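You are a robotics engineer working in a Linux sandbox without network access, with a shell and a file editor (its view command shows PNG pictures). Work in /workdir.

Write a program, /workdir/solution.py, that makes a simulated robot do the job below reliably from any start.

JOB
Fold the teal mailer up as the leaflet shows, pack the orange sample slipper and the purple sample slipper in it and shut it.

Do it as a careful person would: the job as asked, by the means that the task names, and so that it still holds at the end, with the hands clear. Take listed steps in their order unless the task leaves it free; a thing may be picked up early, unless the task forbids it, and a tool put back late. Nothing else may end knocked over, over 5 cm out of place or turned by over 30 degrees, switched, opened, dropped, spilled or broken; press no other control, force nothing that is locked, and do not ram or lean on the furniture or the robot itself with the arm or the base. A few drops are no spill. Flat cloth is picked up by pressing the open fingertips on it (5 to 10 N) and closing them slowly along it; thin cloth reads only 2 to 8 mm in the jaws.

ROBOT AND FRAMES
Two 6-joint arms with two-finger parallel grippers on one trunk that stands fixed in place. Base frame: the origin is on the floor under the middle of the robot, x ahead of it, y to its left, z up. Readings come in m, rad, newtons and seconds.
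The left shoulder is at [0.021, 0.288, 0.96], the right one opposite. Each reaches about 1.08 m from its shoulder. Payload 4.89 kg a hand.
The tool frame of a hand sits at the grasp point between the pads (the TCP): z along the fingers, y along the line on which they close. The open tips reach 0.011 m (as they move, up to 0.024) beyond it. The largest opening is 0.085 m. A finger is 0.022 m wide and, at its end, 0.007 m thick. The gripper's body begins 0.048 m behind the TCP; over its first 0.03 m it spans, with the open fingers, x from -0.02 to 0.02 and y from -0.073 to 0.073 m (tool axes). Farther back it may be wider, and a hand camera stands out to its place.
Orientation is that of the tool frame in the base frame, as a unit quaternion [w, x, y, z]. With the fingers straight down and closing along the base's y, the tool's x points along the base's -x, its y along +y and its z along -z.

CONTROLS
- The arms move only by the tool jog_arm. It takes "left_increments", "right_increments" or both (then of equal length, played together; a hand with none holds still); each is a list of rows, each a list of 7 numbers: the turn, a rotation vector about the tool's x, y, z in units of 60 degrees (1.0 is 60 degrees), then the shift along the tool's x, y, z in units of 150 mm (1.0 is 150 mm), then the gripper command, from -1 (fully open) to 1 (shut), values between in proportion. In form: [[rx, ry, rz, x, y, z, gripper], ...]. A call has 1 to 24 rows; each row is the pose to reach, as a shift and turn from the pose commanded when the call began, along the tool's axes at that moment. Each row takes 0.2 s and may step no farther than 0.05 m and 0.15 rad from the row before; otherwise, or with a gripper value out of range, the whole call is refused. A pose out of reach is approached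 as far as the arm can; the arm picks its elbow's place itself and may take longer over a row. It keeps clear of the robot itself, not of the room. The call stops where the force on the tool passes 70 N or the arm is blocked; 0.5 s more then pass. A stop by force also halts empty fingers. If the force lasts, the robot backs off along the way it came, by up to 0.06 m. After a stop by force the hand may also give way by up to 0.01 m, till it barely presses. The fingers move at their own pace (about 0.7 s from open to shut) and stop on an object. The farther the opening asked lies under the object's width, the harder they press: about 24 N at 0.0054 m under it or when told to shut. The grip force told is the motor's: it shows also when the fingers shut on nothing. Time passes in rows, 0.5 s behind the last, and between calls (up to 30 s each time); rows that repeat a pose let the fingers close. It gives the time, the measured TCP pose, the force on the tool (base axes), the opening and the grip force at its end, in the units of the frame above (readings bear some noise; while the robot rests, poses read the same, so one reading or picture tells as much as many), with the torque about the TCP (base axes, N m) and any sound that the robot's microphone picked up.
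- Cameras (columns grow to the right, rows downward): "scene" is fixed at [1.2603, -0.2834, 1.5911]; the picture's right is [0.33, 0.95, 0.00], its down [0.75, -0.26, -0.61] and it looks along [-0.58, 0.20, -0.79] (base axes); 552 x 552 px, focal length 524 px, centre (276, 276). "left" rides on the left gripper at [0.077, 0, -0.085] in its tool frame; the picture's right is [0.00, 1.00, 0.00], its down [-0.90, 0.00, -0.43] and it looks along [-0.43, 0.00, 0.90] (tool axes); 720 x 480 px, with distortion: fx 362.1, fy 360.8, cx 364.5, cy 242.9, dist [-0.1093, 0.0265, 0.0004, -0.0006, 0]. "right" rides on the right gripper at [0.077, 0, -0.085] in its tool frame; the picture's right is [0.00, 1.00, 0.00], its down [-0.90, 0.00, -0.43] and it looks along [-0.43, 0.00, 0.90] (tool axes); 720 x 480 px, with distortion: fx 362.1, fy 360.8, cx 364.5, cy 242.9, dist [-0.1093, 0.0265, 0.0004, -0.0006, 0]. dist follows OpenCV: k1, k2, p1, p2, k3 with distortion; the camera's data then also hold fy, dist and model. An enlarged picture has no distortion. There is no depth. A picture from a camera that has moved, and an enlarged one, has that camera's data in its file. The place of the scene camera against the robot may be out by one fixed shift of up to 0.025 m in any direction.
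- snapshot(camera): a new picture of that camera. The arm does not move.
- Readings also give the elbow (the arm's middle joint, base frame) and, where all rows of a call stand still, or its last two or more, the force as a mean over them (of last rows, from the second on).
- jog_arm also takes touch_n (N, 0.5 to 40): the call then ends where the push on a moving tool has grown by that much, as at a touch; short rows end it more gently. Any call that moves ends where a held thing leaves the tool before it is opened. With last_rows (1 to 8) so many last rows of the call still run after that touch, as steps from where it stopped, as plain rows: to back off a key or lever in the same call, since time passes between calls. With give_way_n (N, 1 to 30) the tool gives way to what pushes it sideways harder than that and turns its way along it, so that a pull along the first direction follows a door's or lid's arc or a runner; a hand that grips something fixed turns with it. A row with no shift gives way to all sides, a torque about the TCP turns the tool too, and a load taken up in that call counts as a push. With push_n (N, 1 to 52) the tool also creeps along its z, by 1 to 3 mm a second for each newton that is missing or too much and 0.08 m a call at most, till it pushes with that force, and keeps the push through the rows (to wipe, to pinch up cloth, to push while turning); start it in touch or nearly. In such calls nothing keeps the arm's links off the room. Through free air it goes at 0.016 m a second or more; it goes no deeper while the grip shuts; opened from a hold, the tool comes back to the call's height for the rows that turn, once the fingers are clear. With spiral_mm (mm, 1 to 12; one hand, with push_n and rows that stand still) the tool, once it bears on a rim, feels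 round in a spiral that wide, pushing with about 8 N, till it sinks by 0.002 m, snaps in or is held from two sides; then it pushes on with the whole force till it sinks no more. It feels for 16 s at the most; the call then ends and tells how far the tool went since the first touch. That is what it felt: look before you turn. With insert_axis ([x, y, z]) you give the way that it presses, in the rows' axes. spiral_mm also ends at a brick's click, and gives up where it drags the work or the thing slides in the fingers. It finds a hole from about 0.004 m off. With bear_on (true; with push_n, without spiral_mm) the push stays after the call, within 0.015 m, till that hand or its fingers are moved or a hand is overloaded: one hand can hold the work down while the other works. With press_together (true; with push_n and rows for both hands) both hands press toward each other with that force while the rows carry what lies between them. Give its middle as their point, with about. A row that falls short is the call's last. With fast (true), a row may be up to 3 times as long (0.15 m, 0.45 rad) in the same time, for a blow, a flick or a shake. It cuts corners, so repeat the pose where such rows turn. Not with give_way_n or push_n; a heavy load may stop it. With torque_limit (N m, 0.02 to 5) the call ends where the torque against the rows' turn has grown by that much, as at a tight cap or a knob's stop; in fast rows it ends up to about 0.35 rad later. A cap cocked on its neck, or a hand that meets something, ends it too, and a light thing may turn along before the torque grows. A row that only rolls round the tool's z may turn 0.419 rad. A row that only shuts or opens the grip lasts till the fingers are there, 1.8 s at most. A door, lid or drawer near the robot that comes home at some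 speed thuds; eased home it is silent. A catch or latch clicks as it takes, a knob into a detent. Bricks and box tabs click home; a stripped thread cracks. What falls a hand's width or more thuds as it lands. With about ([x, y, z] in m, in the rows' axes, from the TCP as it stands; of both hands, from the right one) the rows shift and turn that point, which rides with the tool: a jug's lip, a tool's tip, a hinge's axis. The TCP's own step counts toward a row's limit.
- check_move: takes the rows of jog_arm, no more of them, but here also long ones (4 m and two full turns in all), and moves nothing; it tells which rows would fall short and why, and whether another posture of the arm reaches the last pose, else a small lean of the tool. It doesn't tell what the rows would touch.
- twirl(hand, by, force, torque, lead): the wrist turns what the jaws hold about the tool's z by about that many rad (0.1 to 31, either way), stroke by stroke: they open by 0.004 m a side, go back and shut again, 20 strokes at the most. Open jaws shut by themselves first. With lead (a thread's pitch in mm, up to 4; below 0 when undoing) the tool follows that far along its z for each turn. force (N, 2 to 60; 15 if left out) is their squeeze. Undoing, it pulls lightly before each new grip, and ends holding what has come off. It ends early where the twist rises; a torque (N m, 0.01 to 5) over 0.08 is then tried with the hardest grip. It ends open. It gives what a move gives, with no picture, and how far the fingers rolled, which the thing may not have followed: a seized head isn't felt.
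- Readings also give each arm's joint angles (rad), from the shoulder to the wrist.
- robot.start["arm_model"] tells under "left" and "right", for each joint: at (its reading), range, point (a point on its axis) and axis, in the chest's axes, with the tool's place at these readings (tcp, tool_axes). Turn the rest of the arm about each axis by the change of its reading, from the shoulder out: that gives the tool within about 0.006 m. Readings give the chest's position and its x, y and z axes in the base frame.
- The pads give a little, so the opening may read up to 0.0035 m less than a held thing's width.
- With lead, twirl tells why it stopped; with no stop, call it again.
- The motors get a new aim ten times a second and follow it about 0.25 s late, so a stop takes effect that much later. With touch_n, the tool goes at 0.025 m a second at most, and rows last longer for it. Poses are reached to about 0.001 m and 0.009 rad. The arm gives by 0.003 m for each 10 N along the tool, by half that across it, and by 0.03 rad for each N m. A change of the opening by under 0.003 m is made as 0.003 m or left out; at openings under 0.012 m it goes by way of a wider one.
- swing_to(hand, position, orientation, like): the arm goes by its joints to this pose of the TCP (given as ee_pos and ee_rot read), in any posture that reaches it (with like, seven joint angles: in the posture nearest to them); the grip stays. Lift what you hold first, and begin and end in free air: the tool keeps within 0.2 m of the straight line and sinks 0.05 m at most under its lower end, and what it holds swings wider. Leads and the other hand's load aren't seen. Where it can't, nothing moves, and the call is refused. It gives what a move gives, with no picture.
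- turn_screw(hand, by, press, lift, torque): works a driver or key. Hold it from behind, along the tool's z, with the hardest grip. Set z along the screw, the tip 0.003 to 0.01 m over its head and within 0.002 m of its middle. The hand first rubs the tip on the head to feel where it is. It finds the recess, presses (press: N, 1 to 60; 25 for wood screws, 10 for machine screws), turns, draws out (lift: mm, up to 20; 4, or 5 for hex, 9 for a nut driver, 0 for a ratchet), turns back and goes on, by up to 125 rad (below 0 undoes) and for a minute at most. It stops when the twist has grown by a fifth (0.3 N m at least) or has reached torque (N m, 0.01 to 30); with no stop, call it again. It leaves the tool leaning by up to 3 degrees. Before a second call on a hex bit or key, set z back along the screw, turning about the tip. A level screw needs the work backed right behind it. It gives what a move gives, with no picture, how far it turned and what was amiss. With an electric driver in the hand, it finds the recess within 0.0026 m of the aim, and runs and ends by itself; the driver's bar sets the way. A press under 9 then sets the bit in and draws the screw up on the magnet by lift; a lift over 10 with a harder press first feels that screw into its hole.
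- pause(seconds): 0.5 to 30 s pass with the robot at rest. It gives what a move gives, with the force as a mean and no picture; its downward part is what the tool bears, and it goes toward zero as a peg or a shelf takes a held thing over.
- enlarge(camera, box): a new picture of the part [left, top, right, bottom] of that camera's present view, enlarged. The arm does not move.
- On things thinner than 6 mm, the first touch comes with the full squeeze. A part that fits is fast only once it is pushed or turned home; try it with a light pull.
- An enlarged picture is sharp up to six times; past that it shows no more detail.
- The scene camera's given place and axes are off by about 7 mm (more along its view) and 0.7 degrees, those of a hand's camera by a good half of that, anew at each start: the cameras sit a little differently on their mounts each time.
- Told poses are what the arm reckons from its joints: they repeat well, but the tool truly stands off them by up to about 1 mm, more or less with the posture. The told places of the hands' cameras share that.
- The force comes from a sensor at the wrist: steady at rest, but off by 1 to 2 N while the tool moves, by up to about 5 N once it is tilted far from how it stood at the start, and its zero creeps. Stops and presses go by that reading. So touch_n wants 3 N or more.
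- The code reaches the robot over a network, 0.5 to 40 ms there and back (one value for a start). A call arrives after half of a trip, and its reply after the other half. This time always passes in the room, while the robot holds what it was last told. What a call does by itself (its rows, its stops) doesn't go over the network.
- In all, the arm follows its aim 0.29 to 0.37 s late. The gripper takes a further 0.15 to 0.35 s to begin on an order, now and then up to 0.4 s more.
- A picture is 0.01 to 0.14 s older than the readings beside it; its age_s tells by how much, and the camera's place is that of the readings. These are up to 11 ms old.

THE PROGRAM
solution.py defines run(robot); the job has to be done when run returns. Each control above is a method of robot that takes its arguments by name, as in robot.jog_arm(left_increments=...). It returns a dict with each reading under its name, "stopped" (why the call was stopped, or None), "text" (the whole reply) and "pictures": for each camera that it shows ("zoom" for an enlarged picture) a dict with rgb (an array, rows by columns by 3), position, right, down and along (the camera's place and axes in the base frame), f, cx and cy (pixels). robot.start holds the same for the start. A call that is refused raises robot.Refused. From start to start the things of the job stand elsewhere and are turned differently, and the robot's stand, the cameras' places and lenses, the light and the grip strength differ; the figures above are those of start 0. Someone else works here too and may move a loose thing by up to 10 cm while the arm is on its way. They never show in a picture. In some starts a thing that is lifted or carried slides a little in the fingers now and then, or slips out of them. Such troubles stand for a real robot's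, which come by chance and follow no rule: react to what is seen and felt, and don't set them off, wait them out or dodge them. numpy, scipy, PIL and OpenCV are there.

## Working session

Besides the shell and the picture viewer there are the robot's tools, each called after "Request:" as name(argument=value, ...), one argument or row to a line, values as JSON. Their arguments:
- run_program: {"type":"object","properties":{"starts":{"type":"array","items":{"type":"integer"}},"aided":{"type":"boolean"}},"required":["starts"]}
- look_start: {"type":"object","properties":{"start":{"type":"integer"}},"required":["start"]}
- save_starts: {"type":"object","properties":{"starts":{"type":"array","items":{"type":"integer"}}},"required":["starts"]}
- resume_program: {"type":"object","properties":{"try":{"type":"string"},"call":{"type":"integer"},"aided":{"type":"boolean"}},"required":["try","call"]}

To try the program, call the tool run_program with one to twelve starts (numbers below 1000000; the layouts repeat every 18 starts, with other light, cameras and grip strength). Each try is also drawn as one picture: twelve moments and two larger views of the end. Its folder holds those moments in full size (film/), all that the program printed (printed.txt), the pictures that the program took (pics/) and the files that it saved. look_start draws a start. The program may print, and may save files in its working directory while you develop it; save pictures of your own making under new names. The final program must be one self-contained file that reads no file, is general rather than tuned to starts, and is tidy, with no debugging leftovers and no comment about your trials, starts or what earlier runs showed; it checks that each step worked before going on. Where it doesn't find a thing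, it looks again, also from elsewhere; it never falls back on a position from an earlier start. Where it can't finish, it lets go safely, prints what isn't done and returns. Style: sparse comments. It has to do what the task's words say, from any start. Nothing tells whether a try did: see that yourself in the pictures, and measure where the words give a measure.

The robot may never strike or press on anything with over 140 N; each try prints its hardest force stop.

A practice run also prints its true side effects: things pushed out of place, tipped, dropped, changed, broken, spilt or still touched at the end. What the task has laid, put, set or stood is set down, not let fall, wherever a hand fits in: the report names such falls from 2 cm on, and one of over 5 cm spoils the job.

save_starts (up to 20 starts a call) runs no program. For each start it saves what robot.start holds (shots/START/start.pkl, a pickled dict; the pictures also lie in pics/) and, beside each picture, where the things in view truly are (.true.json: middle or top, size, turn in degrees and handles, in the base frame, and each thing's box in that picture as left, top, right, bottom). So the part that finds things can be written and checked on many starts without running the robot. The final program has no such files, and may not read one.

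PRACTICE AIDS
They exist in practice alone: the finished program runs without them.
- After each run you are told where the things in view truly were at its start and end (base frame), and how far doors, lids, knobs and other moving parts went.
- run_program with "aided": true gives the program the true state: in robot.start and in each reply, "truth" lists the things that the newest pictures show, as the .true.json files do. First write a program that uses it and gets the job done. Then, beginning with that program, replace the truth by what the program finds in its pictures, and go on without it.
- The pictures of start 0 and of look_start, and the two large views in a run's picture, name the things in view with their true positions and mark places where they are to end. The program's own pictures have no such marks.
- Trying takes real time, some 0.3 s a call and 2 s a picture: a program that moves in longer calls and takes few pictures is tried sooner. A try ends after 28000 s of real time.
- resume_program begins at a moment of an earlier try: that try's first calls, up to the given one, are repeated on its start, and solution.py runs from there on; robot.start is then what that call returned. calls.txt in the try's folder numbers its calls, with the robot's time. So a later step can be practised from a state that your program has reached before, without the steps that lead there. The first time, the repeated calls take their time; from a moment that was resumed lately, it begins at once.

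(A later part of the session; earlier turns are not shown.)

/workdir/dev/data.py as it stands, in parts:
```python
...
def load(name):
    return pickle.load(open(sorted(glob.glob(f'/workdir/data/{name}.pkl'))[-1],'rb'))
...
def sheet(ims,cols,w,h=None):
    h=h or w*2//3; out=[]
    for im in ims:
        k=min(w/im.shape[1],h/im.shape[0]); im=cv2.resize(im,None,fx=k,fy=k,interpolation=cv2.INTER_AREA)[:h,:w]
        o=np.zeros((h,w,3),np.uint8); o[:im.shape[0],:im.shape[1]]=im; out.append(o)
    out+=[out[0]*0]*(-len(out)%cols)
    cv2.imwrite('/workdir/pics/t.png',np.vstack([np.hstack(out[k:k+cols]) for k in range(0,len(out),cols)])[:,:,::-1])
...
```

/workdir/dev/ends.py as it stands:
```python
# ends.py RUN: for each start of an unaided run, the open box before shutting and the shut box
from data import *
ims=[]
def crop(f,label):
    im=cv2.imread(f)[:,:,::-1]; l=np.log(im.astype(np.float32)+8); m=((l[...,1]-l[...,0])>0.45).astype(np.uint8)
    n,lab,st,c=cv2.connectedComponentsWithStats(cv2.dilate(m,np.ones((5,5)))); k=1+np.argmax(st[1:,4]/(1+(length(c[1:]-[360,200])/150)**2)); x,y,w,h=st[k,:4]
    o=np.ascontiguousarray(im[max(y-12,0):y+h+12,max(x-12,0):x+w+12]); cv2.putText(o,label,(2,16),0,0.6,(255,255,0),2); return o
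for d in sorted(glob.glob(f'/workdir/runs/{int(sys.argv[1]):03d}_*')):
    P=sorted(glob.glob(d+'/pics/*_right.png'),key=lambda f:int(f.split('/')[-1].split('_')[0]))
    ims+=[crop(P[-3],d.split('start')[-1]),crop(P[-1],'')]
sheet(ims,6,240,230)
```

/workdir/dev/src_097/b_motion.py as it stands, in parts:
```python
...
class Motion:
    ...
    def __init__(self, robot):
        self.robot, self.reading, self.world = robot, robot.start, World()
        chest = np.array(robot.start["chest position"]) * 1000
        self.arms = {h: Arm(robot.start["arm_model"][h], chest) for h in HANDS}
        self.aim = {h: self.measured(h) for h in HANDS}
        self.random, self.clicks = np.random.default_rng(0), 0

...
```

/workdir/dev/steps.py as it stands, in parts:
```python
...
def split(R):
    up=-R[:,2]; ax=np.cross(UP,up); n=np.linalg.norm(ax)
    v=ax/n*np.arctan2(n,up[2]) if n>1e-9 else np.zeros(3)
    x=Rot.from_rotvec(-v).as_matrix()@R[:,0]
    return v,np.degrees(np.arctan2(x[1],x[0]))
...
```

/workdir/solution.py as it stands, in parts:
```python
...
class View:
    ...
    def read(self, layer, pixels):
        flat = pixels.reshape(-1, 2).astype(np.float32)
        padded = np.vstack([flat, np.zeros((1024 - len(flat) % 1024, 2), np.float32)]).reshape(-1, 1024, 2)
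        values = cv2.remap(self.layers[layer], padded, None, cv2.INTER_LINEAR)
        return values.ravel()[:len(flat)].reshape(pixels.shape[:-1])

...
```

```bash
cd /workdir/dev; python3 ends.py 097; sed -n 22,75p ../runs/097_start265/calls.txt | cut -c1-90 | tr '\n' ';'; echo; grep -n "left the tool" ../runs/097_start262/calls.txt | cut -c1-30 | tr '\n' ';'; ls ../runs/097_start265/pics | grep png | head -36 | tr '\n' ' '
```

```text
22 46.2 s jog_arm;23 47.3 s jog_arm;24 48.2 s jog_arm;25 49.8 s jog_arm;26 52.9 s jog_arm;27 52.9 s snapshot;28 53.0 s snapshot;29 53.0 s enlarge;30 59.1 s jog_arm;31 59.1 s snapshot;32 59.1 s snapshot;33 59.2 s enlarge;34 60.9 s jog_arm;35 62.1 s jog_arm;36 64.4 s jog_arm;37 65.5 s jog_arm;38 71.0 s jog_arm;39 72.6 s jog_arm;40 74.1 s jog_arm;41 75.2 s jog_arm;42 76.8 s jog_arm;43 78.1 s jog_arm;44 81.6 s jog_arm;45 81.6 s snapshot;46 81.7 s snapshot;47 81.7 s enlarge;48 86.9 s jog_arm;49 86.9 s snapshot;50 86.9 s snapshot;51 87.0 s enlarge;52 88.6 s jog_arm;53 89.6 s jog_arm;54 90.5 s jog_arm;55 91.4 s jog_arm;56 95.8 s jog_arm;57 97.2 s jog_arm;58 98.3 s jog_arm;59 99.2 s jog_arm;60 100.1 s jog_arm;61 100.9 s jog_arm;62 101.8 s jog_arm;63 102.7 s jog_arm;64 103.5 s jog_arm;65 104.4 s jog_arm;66 106.7 s jog_arm;67 108.6 s jog_arm;68 110.0 s jog_arm;69 111.3 s jog_arm;70 113.2 s jog_arm;71 118.7 s jog_arm;72 120.3 s jog_arm;73 121.6 s jog_arm;74 122.7 s jog_arm;75 123.8 s jog_arm;
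000_left.png 000_right.png 000_scene.png 002_scene.png 003_left.png 004_right.png 007_left.png 010_left.png 014_right.png 017_right.png 019_left.png 020_right.png 021_zoom.png 024_left.png 025_right.png 026_zoom.png 033_left.png 034_right.png 035_zoom.png 038_left.png 039_right.png 040_zoom.png 055_left.png 056_right.png 057_zoom.png 060_left.png 061_right.png 062_zoom.png 104_left.png 105_right.png 106_zoom.png 119_left.png 120_right.png 121_zoom.png 123_left.png 124_right.png 
```

View /workdir/pics/t.png

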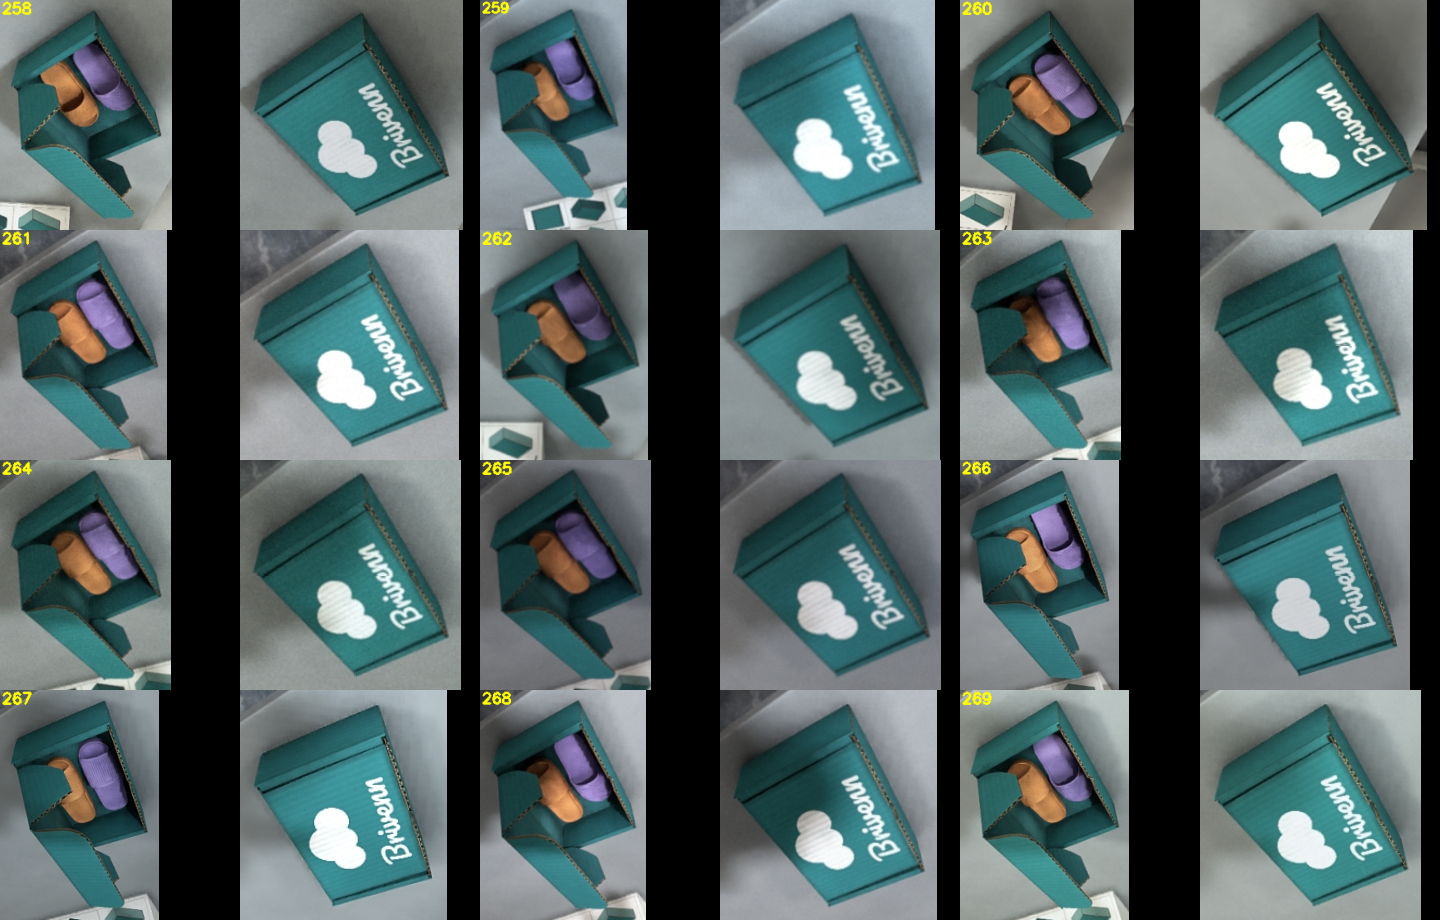

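```bash
cd /workdir; sed -n 76,150p runs/097_start265/calls.txt | awk '{printf "%s:%s%s ", $1,$2,($4=="jog_arm"?"":substr($4,1,1))}'; echo; python3 - <<'E'
import ast
s=open('solution.py').read(); t=ast.parse(s)
for c in t.body:
    if isinstance(c,ast.ClassDef):
        for f in c.body:
            if isinstance(f,ast.FunctionDef) and f.name in('fold_front','press','let_go','hold_down'): print(ast.get_source_segment(s,f,padded=True))
E
grep -h "70 N" runs/0[5-9]*/printed.txt | cut -c1-110; grep -l "70 N" runs/0[5-9]*/printed.txt
```

```text
76:124.8 77:125.9 78:127.0 79:132.4 80:133.3 81:134.2 82:136.1 83:140.5 84:143.6 85:143.6s 86:143.7s 87:143.7e 88:150.6 89:152.3 90:157.9 91:160.3 92:161.8 93:162.9 94:165.2 95:170.7 96:171.7 97:171.8s 98:171.8s 99:171.8e 100:175.7 101:175.7s 102:175.8s 103:175.8e 104:177.2 105:178.3 106:179.2 107:184.2 108:185.7 109:186.8 110:187.7 111:188.6 112:189.4 113:192.1 114:193.2 115:194.2 116:199.7 117:201.6 118:204.7 119:205.5 120:207.2 121:211.7 122:215.2 123:215.2s 124:215.3s 125:215.3e 126:218.8 127:218.8s 128:218.9s 129:218.9e 130:220.3 131:221.2 132:222.1 133:227.6 134:228.7 135:234.2 136:239.7 137:240.5 138:241.6 139:242.7 140:243.7 141:244.8 142:245.9 143:251.3 144:253.2 145:254.2 146:255.7 147:261.2 148:264.3 149:264.3s 150:264.3s 
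    def press(self, h, p, force):
        """Presses on the card with the shut fingertips, without pushing it sideways."""
        self.travel(h, moved(p, UP * 8))
        self.confirm()
        zero = self.force(h)
        self.nudge(h, -UP * (8.5 + force / 4), step=6)
        for _ in range(5):
            f = self.felt(h, zero)
            if length(f[:2]) < 2.5 and abs(f[2] - force) < 0.1 * force + 1:
                return
            self.nudge(h, np.r_[f[:2] / 3, np.clip((f[2] - force) / 2.1, -9, 9)], step=6)
        if abs(self.felt(h, zero)[2] - force) > 0.3 * force:
            raise Trouble("the card is not held down")
    def let_go(self, h):
        p = self.aim[h].copy()
        p[:3] = self.measured(h)[:3]
        self.go(h, moved(p, UP * 2), moved(p, UP * 12), step=8)
    def fold_front(self, h):
        edge = front_edge(SIGN[h])
        work = np.vstack([self.on(edge.path(55)), self.on(front_path(np.arange(20, 181, 20.0)), h)])
        self.hold(OTHER[h], [(x, y) for x in (-15, 15) for y in (22, 34)], 44, work, ({}, {"front": 160}))
        if self.world.folds["front"] < 17:
            self.lift_edge(h, edge, 15, (9, 35, 55))
            self.nudge(h, edge.out * 45, step=20)
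            self.world.folds["front"] = 22
        self.overfold(h, front_path, min(self.world.folds["front"] - 6, 55))
        self.nudge(h, [0, -20, 20])
        self.world.folds["front"] = 88
        for side in HANDS:
            self.expect(side, front_ear=-41)
        self.let_go(OTHER[h])
folding the left side: a move was stopped (stopped in row 4 (right hand): the force on the tool passed its lim
folding the left side: a move was stopped (stopped in row 8 (right hand): the force on the tool passed its lim
packing the slippers: a move was stopped (stopped in row 5 (left hand): the force on the tool passed its limit
pack: a move was stopped (stopped in row 5 (left hand): the force on the tool passed its limit at 70 N (the re
out: a move was stopped (stopped in row 5 (left hand): the force on the tool passed its limit at 70 N (the rea
folding the back wall: a move was stopped (stopped in row 21 (left hand): the force on the tool passed its lim
packing the slippers: a move was stopped (stopped in row 2 (left hand): the force on the tool passed its limit
folding the front wall: a move was stopped (stopped in row 3 (left hand): the force on the tool passed its lim
runs/051_start28/printed.txt
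runs/054_start29/printed.txt
runs/054_start30/printed.txt
runs/059_start41/printed.txt
runs/066_start116/printed.txt
runs/071_start138/printed.txt
runs/097_start265/printed.txt
```

```bash
cd /workdir; cat > dev/inspect_stub.py <<'E'
import pickle
def run(robot):
    s = robot.start
    print(s["stopped"], *[(k[5:], s[k]) for k in s if k.startswith("left_")])
    pickle.dump({k: v for k, v in s.items() if k != "pictures"}, open("reading.pkl", "wb"))
    for cam in ("left", "right", "scene"):
        r = robot.snapshot(camera=cam)
        for t in (r.get("truth") or []):
            if "orange" in t["name"] and cam == "left":
                print("   ", t["name"], t["centre"], t["yaw"], t.get("tilt"))
E
cp dev/inspect_stub.py solution.py
```

```text
(no output)
```

Request:
resume_program(
  try="097_start265",
  call=39,
  aided=true,
)

```text
start 265: the program ran to its end; ended at 73 s after 3 calls; force stops 0; side effects: gift sample orange is still touched; picture: runs/098_start265/film.png
truly, at the start (base frame, m): teal mailer middle [0.779, 0.025, 0.741], turned 13.0 degrees; orange sample slipper middle [0.4, -0.007, 0.761], turned -103.0 degrees; teal mailer inside top [0.778, 0.029, 0.743], turned 13.0 degrees; purple sample slipper middle [1.065, 0.185, 0.761], turned 26.0 degrees; teal mailer left inner wall middle [0.58, -0.02, 0.741], turned to 0.0 degrees (shut 90.0, open 0.0); teal mailer left front ear middle [0.676, -0.099, 0.741], turned to -0.0 degrees (shut 90.0, open 0.0); mailer leaflet middle [0.713, 0.483, 0.873], turned -1.0 degrees; teal mailer left wall top middle [0.614, -0.012, 0.741], turned to 0.0 degrees (shut 90.0, open 0.0); teal mailer left outer wall middle [0.649, -0.004, 0.741], turned to 0.0 degrees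 (shut 90.0, open 0.0); teal mailer left lid wing middle [0.624, 0.195, 0.741], turned to 0.0 degrees (shut 90.0, open 0.0); teal mailer tuck flap middle [0.715, 0.311, 0.741], turned to -0.0 degrees (shut 90.0, open 0.0); teal mailer lid middle [0.736, 0.219, 0.741], turned to -0.0 degrees (shut 90.0, open 0.0); teal mailer left back ear middle [0.633, 0.093, 0.741], turned to 0.0 degrees (shut 90.0, open 0.0); teal mailer front wall middle [0.801, -0.072, 0.741], turned to 0.0 degrees (shut 90.0, open 0.0); teal mailer back wall middle [0.757, 0.123, 0.741], turned to -0.0 degrees (shut 90.0, open 0.0)
truly, at the end (base frame, m): teal mailer middle [0.779, 0.025, 0.742], turned 13.0 degrees; orange sample slipper middle [0.343, 0.256, 0.783], turned -1.0 degrees; teal mailer inside top [0.779, 0.029, 0.743], turned 13.0 degrees; purple sample slipper middle [1.065, 0.185, 0.761], turned 26.0 degrees; teal mailer left lid wing middle [0.624, 0.195, 0.741], turned to 0.0 degrees (shut 90.0, open 0.0); teal mailer left back ear middle [0.633, 0.093, 0.742], turned to 0.0 degrees (shut 90.0, open 0.0); teal mailer tuck flap middle [0.715, 0.311, 0.741], turned to -0.0 degrees (shut 90.0, open 0.0); teal mailer left front ear middle [0.676, -0.099, 0.742], turned to 0.0 degrees (shut 90.0, open 0.0); teal mailer left wall top middle [0.614, -0.012, 0.742], turned to -0.0 degrees (shut 90.0, open 0.0); teal mailer left outer wall middle [0.649, -0.004, 0.742], turned to 0.0 degrees (shut 90.0, open 0.0); teal mailer left inner wall middle [0.58, -0.02, 0.742], turned to -0.0 degrees (shut 90.0, open 0.0); teal mailer lid middle [0.736, 0.219, 0.741], turned to 0.0 degrees (shut 90.0, open 0.0); mailer leaflet middle [0.713, 0.483, 0.873], turned -1.0 degrees; teal mailer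 front wall middle [0.801, -0.072, 0.741], turned to -0.0 degrees (shut 90.0, open 0.0)
truly, parts that move: teal mailer left inner wall turns from 90 (shut) to 0 (open) degrees: 0 at the start, 0 to 0 on the way, -0 at the end; teal mailer left front ear turns from 90 (shut) to 0 (open) degrees: -0 at the start, -0 to -0 on the way, 0 at the end; teal mailer left wall top turns from 90 (shut) to 0 (open) degrees: 0 at the start, 0 to 0 on the way, -0 at the end; teal mailer left outer wall turns from 90 (shut) to 0 (open) degrees: 0 at the start, 0 to 0 on the way, 0 at the end; teal mailer left lid wing turns from 90 (shut) to 0 (open) degrees: 0 at the start, 0 to 0 on the way, 0 at the end; teal mailer tuck flap turns from 90 (shut) to 0 (open) degrees: -0 at the start, -0 to -0 on the way, -0 at the end; teal mailer lid turns from 90 (shut) to 0 (open) degrees: -0 at the start, -0 to -0 on the way, 0 at the end; teal mailer left back ear turns from 90 (shut) to 0 (open) degrees: 0 at the start, 0 to 0 on the way, 0 at the end
None ('ee_pos', [0.3436, 0.2941, 0.8002]) ('ee_rot', [-0.041, -0.012, 0.997, -0.068]) ('ft_force', [-0.2, 0.0, -0.1]) ('torque', [0.0, 0.0, -0.02]) ('width', 0.0356) ('grasp_force', 9.3) ('joint angles', [-0.14, -0.035, 0.0, 2.634, 2.501, 1.445, -0.122]) ('elbow', [0.0468, 0.411, 1.385])
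    orange sample slipper [0.343, 0.256, 0.783] -1.0 2
```

```bash
cd /workdir; cp dev/solution_097.py solution.py; cd dev; python3 - <<'E'
from data import *
from PIL import Image
import numpy as np, glob
sheet([np.array(Image.open(f).convert('RGB')) for f in sorted(glob.glob('/workdir/runs/098_start265/pics/*.png'))],3,520,440)
E
```

```text
(no output)
```

View /workdir/pics/t.png

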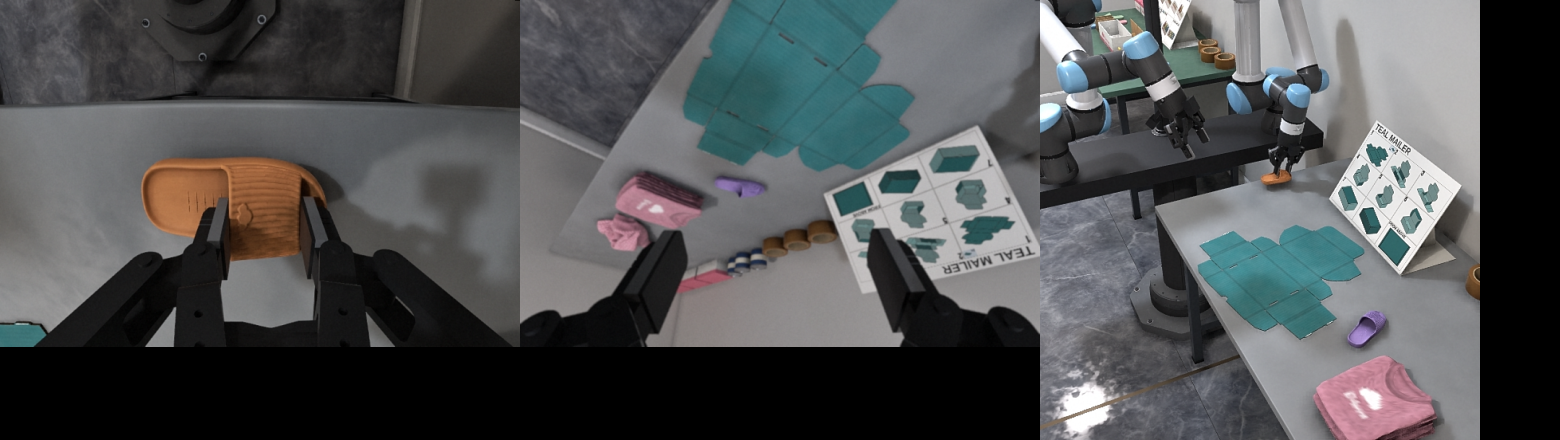

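```bash
cd /workdir; cp dev/inspect_stub.py solution.py
```

```text
(no output)
```

Request:
resume_program(
  try="097_start265",
  call=40,
  aided=true,
)

```text
start 265: the program ran to its end; ended at 74 s after 3 calls; force stops 0; side effects: gift sample orange is still touched; picture: runs/099_start265/film.png
truly, at the start (base frame, m): teal mailer middle [0.779, 0.025, 0.741], turned 13.0 degrees; orange sample slipper middle [0.4, -0.007, 0.761], turned -103.0 degrees; teal mailer inside top [0.778, 0.029, 0.743], turned 13.0 degrees; purple sample slipper middle [1.065, 0.185, 0.761], turned 26.0 degrees; teal mailer left inner wall middle [0.58, -0.02, 0.741], turned to 0.0 degrees (shut 90.0, open 0.0); teal mailer left front ear middle [0.676, -0.099, 0.741], turned to -0.0 degrees (shut 90.0, open 0.0); mailer leaflet middle [0.713, 0.483, 0.873], turned -1.0 degrees; teal mailer left wall top middle [0.614, -0.012, 0.741], turned to 0.0 degrees (shut 90.0, open 0.0); teal mailer left outer wall middle [0.649, -0.004, 0.741], turned to 0.0 degrees (shut 90.0, open 0.0); teal mailer left lid wing middle [0.624, 0.195, 0.741], turned to 0.0 degrees (shut 90.0, open 0.0); teal mailer tuck flap middle [0.715, 0.311, 0.741], turned to -0.0 degrees (shut 90.0, open 0.0); teal mailer lid middle [0.736, 0.219, 0.741], turned to -0.0 degrees (shut 90.0, open 0.0); teal mailer left back ear middle [0.633, 0.093, 0.741], turned to 0.0 degrees (shut 90.0, open 0.0); teal mailer front wall middle [0.801, -0.072, 0.741], turned to 0.0 degrees (shut 90.0, open 0.0); teal mailer back wall middle [0.757, 0.123, 0.741], turned to -0.0 degrees (shut 90.0, open 0.0)
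truly, at the end (base frame, m): teal mailer middle [0.779, 0.025, 0.742], turned 13.0 degrees; orange sample slipper middle [0.343, 0.256, 0.764], turned -1.0 degrees; teal mailer inside top [0.779, 0.029, 0.743], turned 13.0 degrees; purple sample slipper middle [1.065, 0.185, 0.761], turned 26.0 degrees; teal mailer left lid wing middle [0.624, 0.195, 0.741], turned to 0.0 degrees (shut 90.0, open 0.0); teal mailer left back ear middle [0.633, 0.093, 0.742], turned to 0.0 degrees (shut 90.0, open 0.0); teal mailer tuck flap middle [0.715, 0.311, 0.741], turned to -0.0 degrees (shut 90.0, open 0.0); teal mailer left front ear middle [0.676, -0.099, 0.742], turned to 0.0 degrees (shut 90.0, open 0.0); teal mailer left wall top middle [0.614, -0.012, 0.742], turned to -0.0 degrees (shut 90.0, open 0.0); teal mailer left outer wall middle [0.649, -0.004, 0.742], turned to 0.0 degrees (shut 90.0, open 0.0); teal mailer left inner wall middle [0.58, -0.02, 0.742], turned to -0.0 degrees (shut 90.0, open 0.0); teal mailer lid middle [0.736, 0.219, 0.741], turned to 0.0 degrees (shut 90.0, open 0.0); teal mailer front wall middle [0.801, -0.072, 0.741], turned to -0.0 degrees (shut 90.0, open 0.0); mailer leaflet middle [0.713, 0.483, 0.873], turned -1.0 degrees; teal mailer back wall middle [0.757, 0.123, 0.741], turned to -0.0 degrees (shut 90.0, open 0.0)
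truly, parts that move: teal mailer left inner wall turns from 90 (shut) to 0 (open) degrees: 0 at the start, 0 to 0 on the way, -0 at the end; teal mailer left front ear turns from 90 (shut) to 0 (open) degrees: -0 at the start, -0 to -0 on the way, 0 at the end; teal mailer left wall top turns from 90 (shut) to 0 (open) degrees: 0 at the start, 0 to 0 on the way, -0 at the end; teal mailer left outer wall turns from 90 (shut) to 0 (open) degrees: 0 at the start, 0 to 0 on the way, 0 at the end; teal mailer left lid wing turns from 90 (shut) to 0 (open) degrees: 0 at the start, 0 to 0 on the way, 0 at the end; teal mailer tuck flap turns from 90 (shut) to 0 (open) degrees: -0 at the start, -0 to -0 on the way, -0 at the end; teal mailer lid turns from 90 (shut) to 0 (open) degrees: -0 at the start, -0 to -0 on the way, 0 at the end; teal mailer left back ear turns from 90 (shut) to 0 (open) degrees: 0 at the start, 0 to 0 on the way, 0 at the end
None ('ee_pos', [0.3442, 0.2944, 0.7807]) ('ee_rot', [-0.041, -0.012, 0.997, -0.068]) ('ft_force', [-0.6, 0.0, 0.2]) ('torque', [0.0, -0.06, 0.02]) ('width', 0.0356) ('grasp_force', 9.3) ('joint angles', [-0.141, 0.051, 0.0, 2.651, 2.604, 1.445, -0.124]) ('elbow', [0.0828, 0.416, 1.384])
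    orange sample slipper [0.343, 0.256, 0.764] -1.0 2
```

Request:
resume_program(
  try="097_start265",
  call=41,
  aided=true,
)

```text
start 265: the program ran to its end; ended at 75 s after 3 calls; force stops 1, the hardest at 70 N; side effects: gift sample orange is still touched; picture: runs/100_start265/film.png
truly, at the start (base frame, m): teal mailer middle [0.779, 0.025, 0.741], turned 13.0 degrees; orange sample slipper middle [0.4, -0.007, 0.761], turned -103.0 degrees; teal mailer inside top [0.778, 0.029, 0.743], turned 13.0 degrees; purple sample slipper middle [1.065, 0.185, 0.761], turned 26.0 degrees; teal mailer left inner wall middle [0.58, -0.02, 0.741], turned to 0.0 degrees (shut 90.0, open 0.0); teal mailer left front ear middle [0.676, -0.099, 0.741], turned to -0.0 degrees (shut 90.0, open 0.0); mailer leaflet middle [0.713, 0.483, 0.873], turned -1.0 degrees; teal mailer left wall top middle [0.614, -0.012, 0.741], turned to 0.0 degrees (shut 90.0, open 0.0); teal mailer left outer wall middle [0.649, -0.004, 0.741], turned to 0.0 degrees (shut 90.0, open 0.0); teal mailer left lid wing middle [0.624, 0.195, 0.741], turned to 0.0 degrees (shut 90.0, open 0.0); teal mailer tuck flap middle [0.715, 0.311, 0.741], turned to -0.0 degrees (shut 90.0, open 0.0); teal mailer lid middle [0.736, 0.219, 0.741], turned to -0.0 degrees (shut 90.0, open 0.0); teal mailer left back ear middle [0.633, 0.093, 0.741], turned to 0.0 degrees (shut 90.0, open 0.0); teal mailer front wall middle [0.801, -0.072, 0.741], turned to 0.0 degrees (shut 90.0, open 0.0); teal mailer back wall middle [0.757, 0.123, 0.741], turned to -0.0 degrees (shut 90.0, open 0.0)
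truly, at the end (base frame, m): teal mailer middle [0.779, 0.025, 0.742], turned 13.0 degrees; orange sample slipper middle [0.345, 0.264, 0.761], turned 1.0 degrees; teal mailer inside top [0.779, 0.029, 0.743], turned 13.0 degrees; purple sample slipper middle [1.065, 0.185, 0.761], turned 26.0 degrees; teal mailer left lid wing middle [0.624, 0.195, 0.741], turned to 0.0 degrees (shut 90.0, open 0.0); teal mailer left back ear middle [0.633, 0.093, 0.742], turned to 0.0 degrees (shut 90.0, open 0.0); teal mailer tuck flap middle [0.715, 0.311, 0.741], turned to -0.0 degrees (shut 90.0, open 0.0); teal mailer left front ear middle [0.676, -0.099, 0.742], turned to 0.0 degrees (shut 90.0, open 0.0); teal mailer left wall top middle [0.614, -0.012, 0.742], turned to -0.0 degrees (shut 90.0, open 0.0); teal mailer left outer wall middle [0.649, -0.004, 0.742], turned to 0.0 degrees (shut 90.0, open 0.0); teal mailer left inner wall middle [0.58, -0.02, 0.742], turned to -0.0 degrees (shut 90.0, open 0.0); teal mailer lid middle [0.736, 0.219, 0.741], turned to 0.0 degrees (shut 90.0, open 0.0); teal mailer front wall middle [0.801, -0.072, 0.741], turned to -0.0 degrees (shut 90.0, open 0.0); mailer leaflet middle [0.713, 0.483, 0.873], turned -1.0 degrees; teal mailer back wall middle [0.757, 0.123, 0.741], turned to -0.0 degrees (shut 90.0, open 0.0)
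truly, parts that move: teal mailer left inner wall turns from 90 (shut) to 0 (open) degrees: 0 at the start, 0 to 0 on the way, -0 at the end; teal mailer left front ear turns from 90 (shut) to 0 (open) degrees: -0 at the start, -0 to -0 on the way, 0 at the end; teal mailer left wall top turns from 90 (shut) to 0 (open) degrees: 0 at the start, 0 to 0 on the way, -0 at the end; teal mailer left outer wall turns from 90 (shut) to 0 (open) degrees: 0 at the start, 0 to 0 on the way, 0 at the end; teal mailer left lid wing turns from 90 (shut) to 0 (open) degrees: 0 at the start, 0 to 0 on the way, 0 at the end; teal mailer tuck flap turns from 90 (shut) to 0 (open) degrees: -0 at the start, -0 to -0 on the way, -0 at the end; teal mailer lid turns from 90 (shut) to 0 (open) degrees: -0 at the start, -0 to -0 on the way, 0 at the end; teal mailer left back ear turns from 90 (shut) to 0 (open) degrees: 0 at the start, 0 to 0 on the way, 0 at the end
stopped in row 3 (left hand): the force on the tool passed its limit at 70 N (the readings are from after the stop); the commanded pose is now the measured one ('ee_pos', [0.3438, 0.2941, 0.7795]) ('ee_rot', [-0.041, -0.012, 0.997, -0.068]) ('ft_force', [-0.3, 0.0, 0.5]) ('mean force', [-2.13, 0.24, 7.55]) ('torque', [-0.13, 0.01, 0.0]) ('width', 0.0455) ('grasp_force', 0.3) ('joint angles', [-0.14, 0.056, 0.0, 2.653, 2.611, 1.445, -0.122]) ('elbow', [0.0849, 0.4159, 1.3839])
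    orange sample slipper [0.345, 0.264, 0.761] 1.0 0
```

```bash
cd /workdir; cp dev/solution_097.py solution.py; ls runs | tail -2; cd dev; python3 - <<'E'
from data import *
from PIL import Image
import numpy as np, glob
R=sorted(glob.glob('/workdir/runs/*_start265'))[-2:]
sheet([np.array(Image.open(f).convert('RGB')) for r in R for f in sorted(glob.glob(r+'/pics/*left.png'))],2,720)
E
```

```text
099_start265
100_start265
```

View /workdir/pics/t.png

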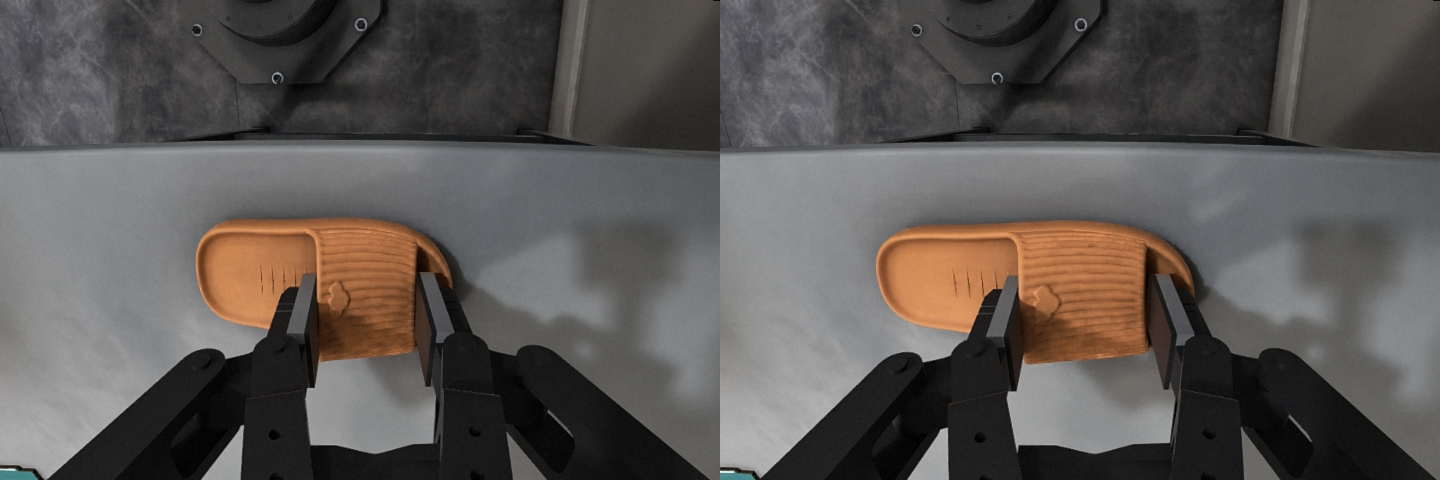

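```bash
cd /workdir; sed -n 285,470p runs/097_start262/calls.txt | awk '{printf "%s%s ", ($4=="jog_arm"? $1":"sprintf("%.1f",$2-p):""),($4=="enlarge"?"|":""); p=$2}' | tr -s ' '; echo; cd dev; python3 - <<'E'
from data import *
from PIL import Image
import numpy as np, glob, json
F=[f for f in sorted(glob.glob('/workdir/runs/097_start262/pics/*left.png')) if int(f.split('/')[-1][:3])>300]
ims=[]
for f in F:
    j=json.load(open(f[:-3]+'json')); j=j.get('camera',j) if isinstance(j.get('camera'),dict) else j
    if j['position'][2]<0.96:
        im=np.array(Image.open(f).convert('RGB')); cv2.putText(im,f.split('/')[-1][:3],(10,50),0,1.6,(255,255,0),3); ims.append(im)
        print(f.split('/')[-1][:3],np.round(j['position'],3).tolist(),np.round(j['along'],2).tolist())
sheet(ims[:12],4,360)
E
```

```text
285:483.4 286:4.0 287:0.9 288:5.4 289:1.7 290:2.4 291:2.1 292:1.8 293:1.9 294:2.3 295:2.3 296:1.4 297:1.6 298:1.5 299:1.4 300:1.7 301:1.2 302:1.6 303:1.1 304:1.4 305:1.6 306:0.9 307:1.2 308:3.5 309:4.2 | 313:4.3 | 317:1.7 318:1.2 319:1.6 320:1.1 321:1.4 322:1.2 323:3.5 | 327:3.8 | 331:1.7 332:1.1 333:2.3 334:1.1 335:1.4 336:1.3 337:3.0 | 341:3.9 | 345:1.7 346:1.1 347:2.5 348:1.1 349:1.5 350:1.2 351:3.1 | 355:4.5 | 359:1.7 360:1.1 361:1.6 362:1.7 363:1.4 364:1.3 365:3.0 | 369:3.4 | 373:1.7 374:1.1 375:1.7 376:1.7 377:1.4 378:1.2 379:2.7 | 383:3.4 | 387:1.7 388:1.1 389:2.3 390:1.1 391:1.4 392:1.3 393:2.6 | 397:4.1 | 401:1.7 402:1.1 403:2.4 404:1.1 405:1.5 406:1.2 407:2.7 | 411:4.2 412:5.7 | 416:1.7 417:1.1 418:1.7 419:1.0 420:5.4 421:4.7 | 425:2.6 426:2.6 427:1.5 428:1.2 429:1.0 | 433:1.0 434:3.4 435:3.5 | 439:5.4 440:4.4 | 444:1.7 445:1.1 446:2.3 447:1.0 448:5.5 449:4.8 | 453:3.9 454:4.3 455:1.5 456:1.2 457:1.0 | 461:1.0 462:6.1 463:1.4 464:3.4 465:3.5 | 469:3.2 
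356 [0.211, 0.1, 0.876] [0.72, -0.05, -0.69]
370 [0.215, 0.114, 0.876] [0.72, -0.09, -0.69]
385 [0.222, 0.133, 0.876] [0.7, -0.16, -0.69]
399 [0.23, 0.147, 0.876] [0.69, -0.2, -0.69]
414 [0.236, 0.154, 0.876] [0.69, -0.23, -0.69]
428 [0.24, 0.165, 0.875] [0.68, -0.24, -0.69]
442 [0.25, 0.182, 0.877] [0.65, -0.31, -0.69]
536 [0.364, 0.091, 0.918] [0.43, -0.31, -0.85]
554 [0.652, 0.129, 0.834] [-0.52, -0.66, -0.55]
571 [0.651, 0.13, 0.834] [-0.51, -0.66, -0.55]
```

View /workdir/pics/t.png

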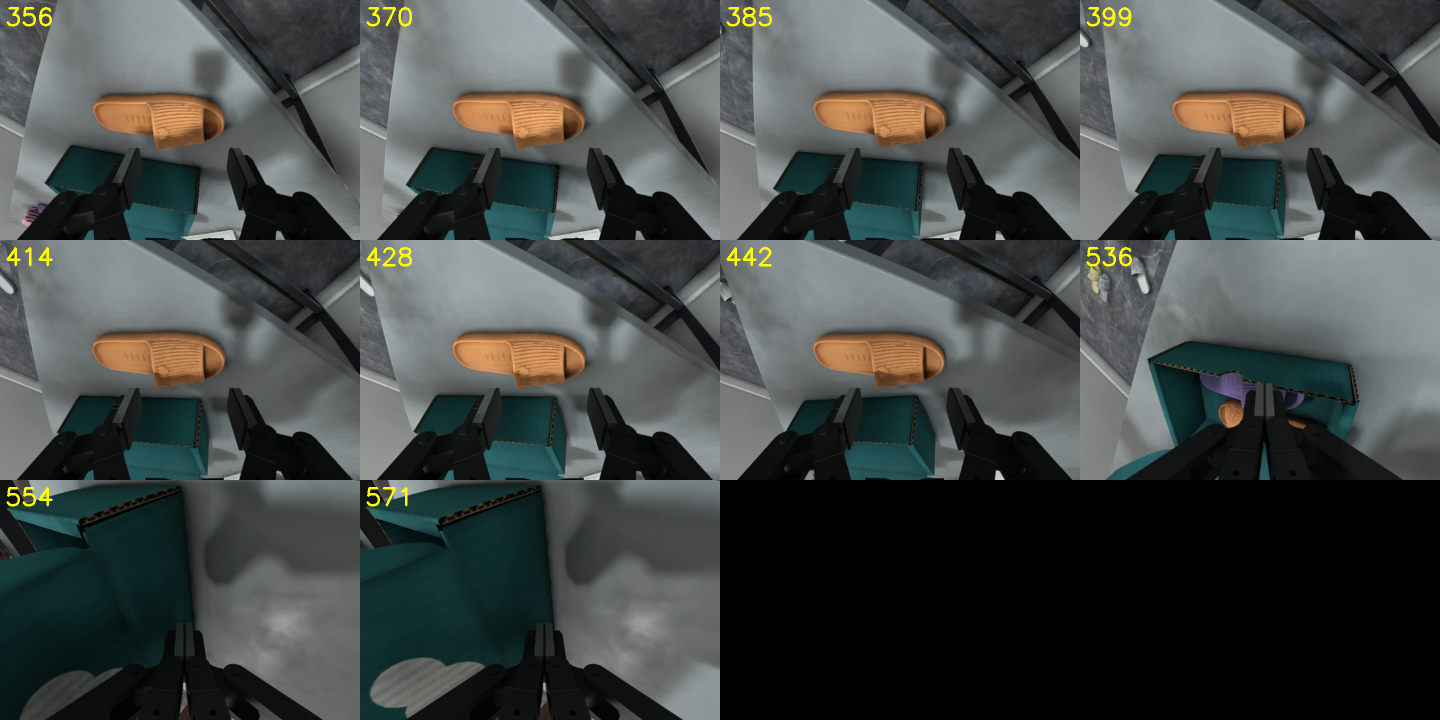

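```bash
cd /workdir && cmp solution.py dev/solution_097.py && echo same && wc -l solution.py src/*.py && ls dev | head -100
```

```text
same
  2209 solution.py
   298 src/a_geometry.py
   247 src/b_motion.py
   208 src/c_paths.py
   151 src/d_views.py
   291 src/e_fit.py
   205 src/f_sight.py
   304 src/g_steps.py
   132 src/h_plan.py
   234 src/i_pack.py
   148 src/j_job.py
  4427 total
__pycache__
a.py
aided.py
back.json
build.py
corners.pkl
d.sh
data.py
devtools.py
drops.py
dry.py
dry2.py
ed.py
ends.py
grips.py
hands.py
inspect_stub.py
l.sh
lay.py
lib0.py
lids.py
mc.sh
mont.py
mz.py
old_e_steps.py
p.sh
p1.py
packstate.pkl
q.sh
r.sh
rec.py
redrop.json
resume.py
s_back.py
s_cling.py
s_drag.py
s_drop.py
s_force.py
s_grip.py
s_held.py
s_knock.py
s_pack.py
s_probe.py
s_redrop.py
s_shut.py
s_side.py
sides.py
solution_058.py
solution_066.py
solution_071.py
solution_075.py
solution_086.py
solution_097.py
src_051
src_054
src_057
src_058
src_066
src_068
src_070
src_071
src_075
src_083
src_086
src_097
st.py
stance.py
steps.py
stub_a.py
t1.py
t10.py
t11.py
t12.py
t13.py
t14.py
t14.sh
t15.py
t16.py
t17.py
t18.py
t19.py
t2.py
t20.py
t21.py
t22.py
t23.py
t24.py
t25.py
t26.py
t27.py
t28.py
t29.py
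t3.py
t30.py
t31.py
t32.py
t4.py
t5.py
t6.py
t7.py
```

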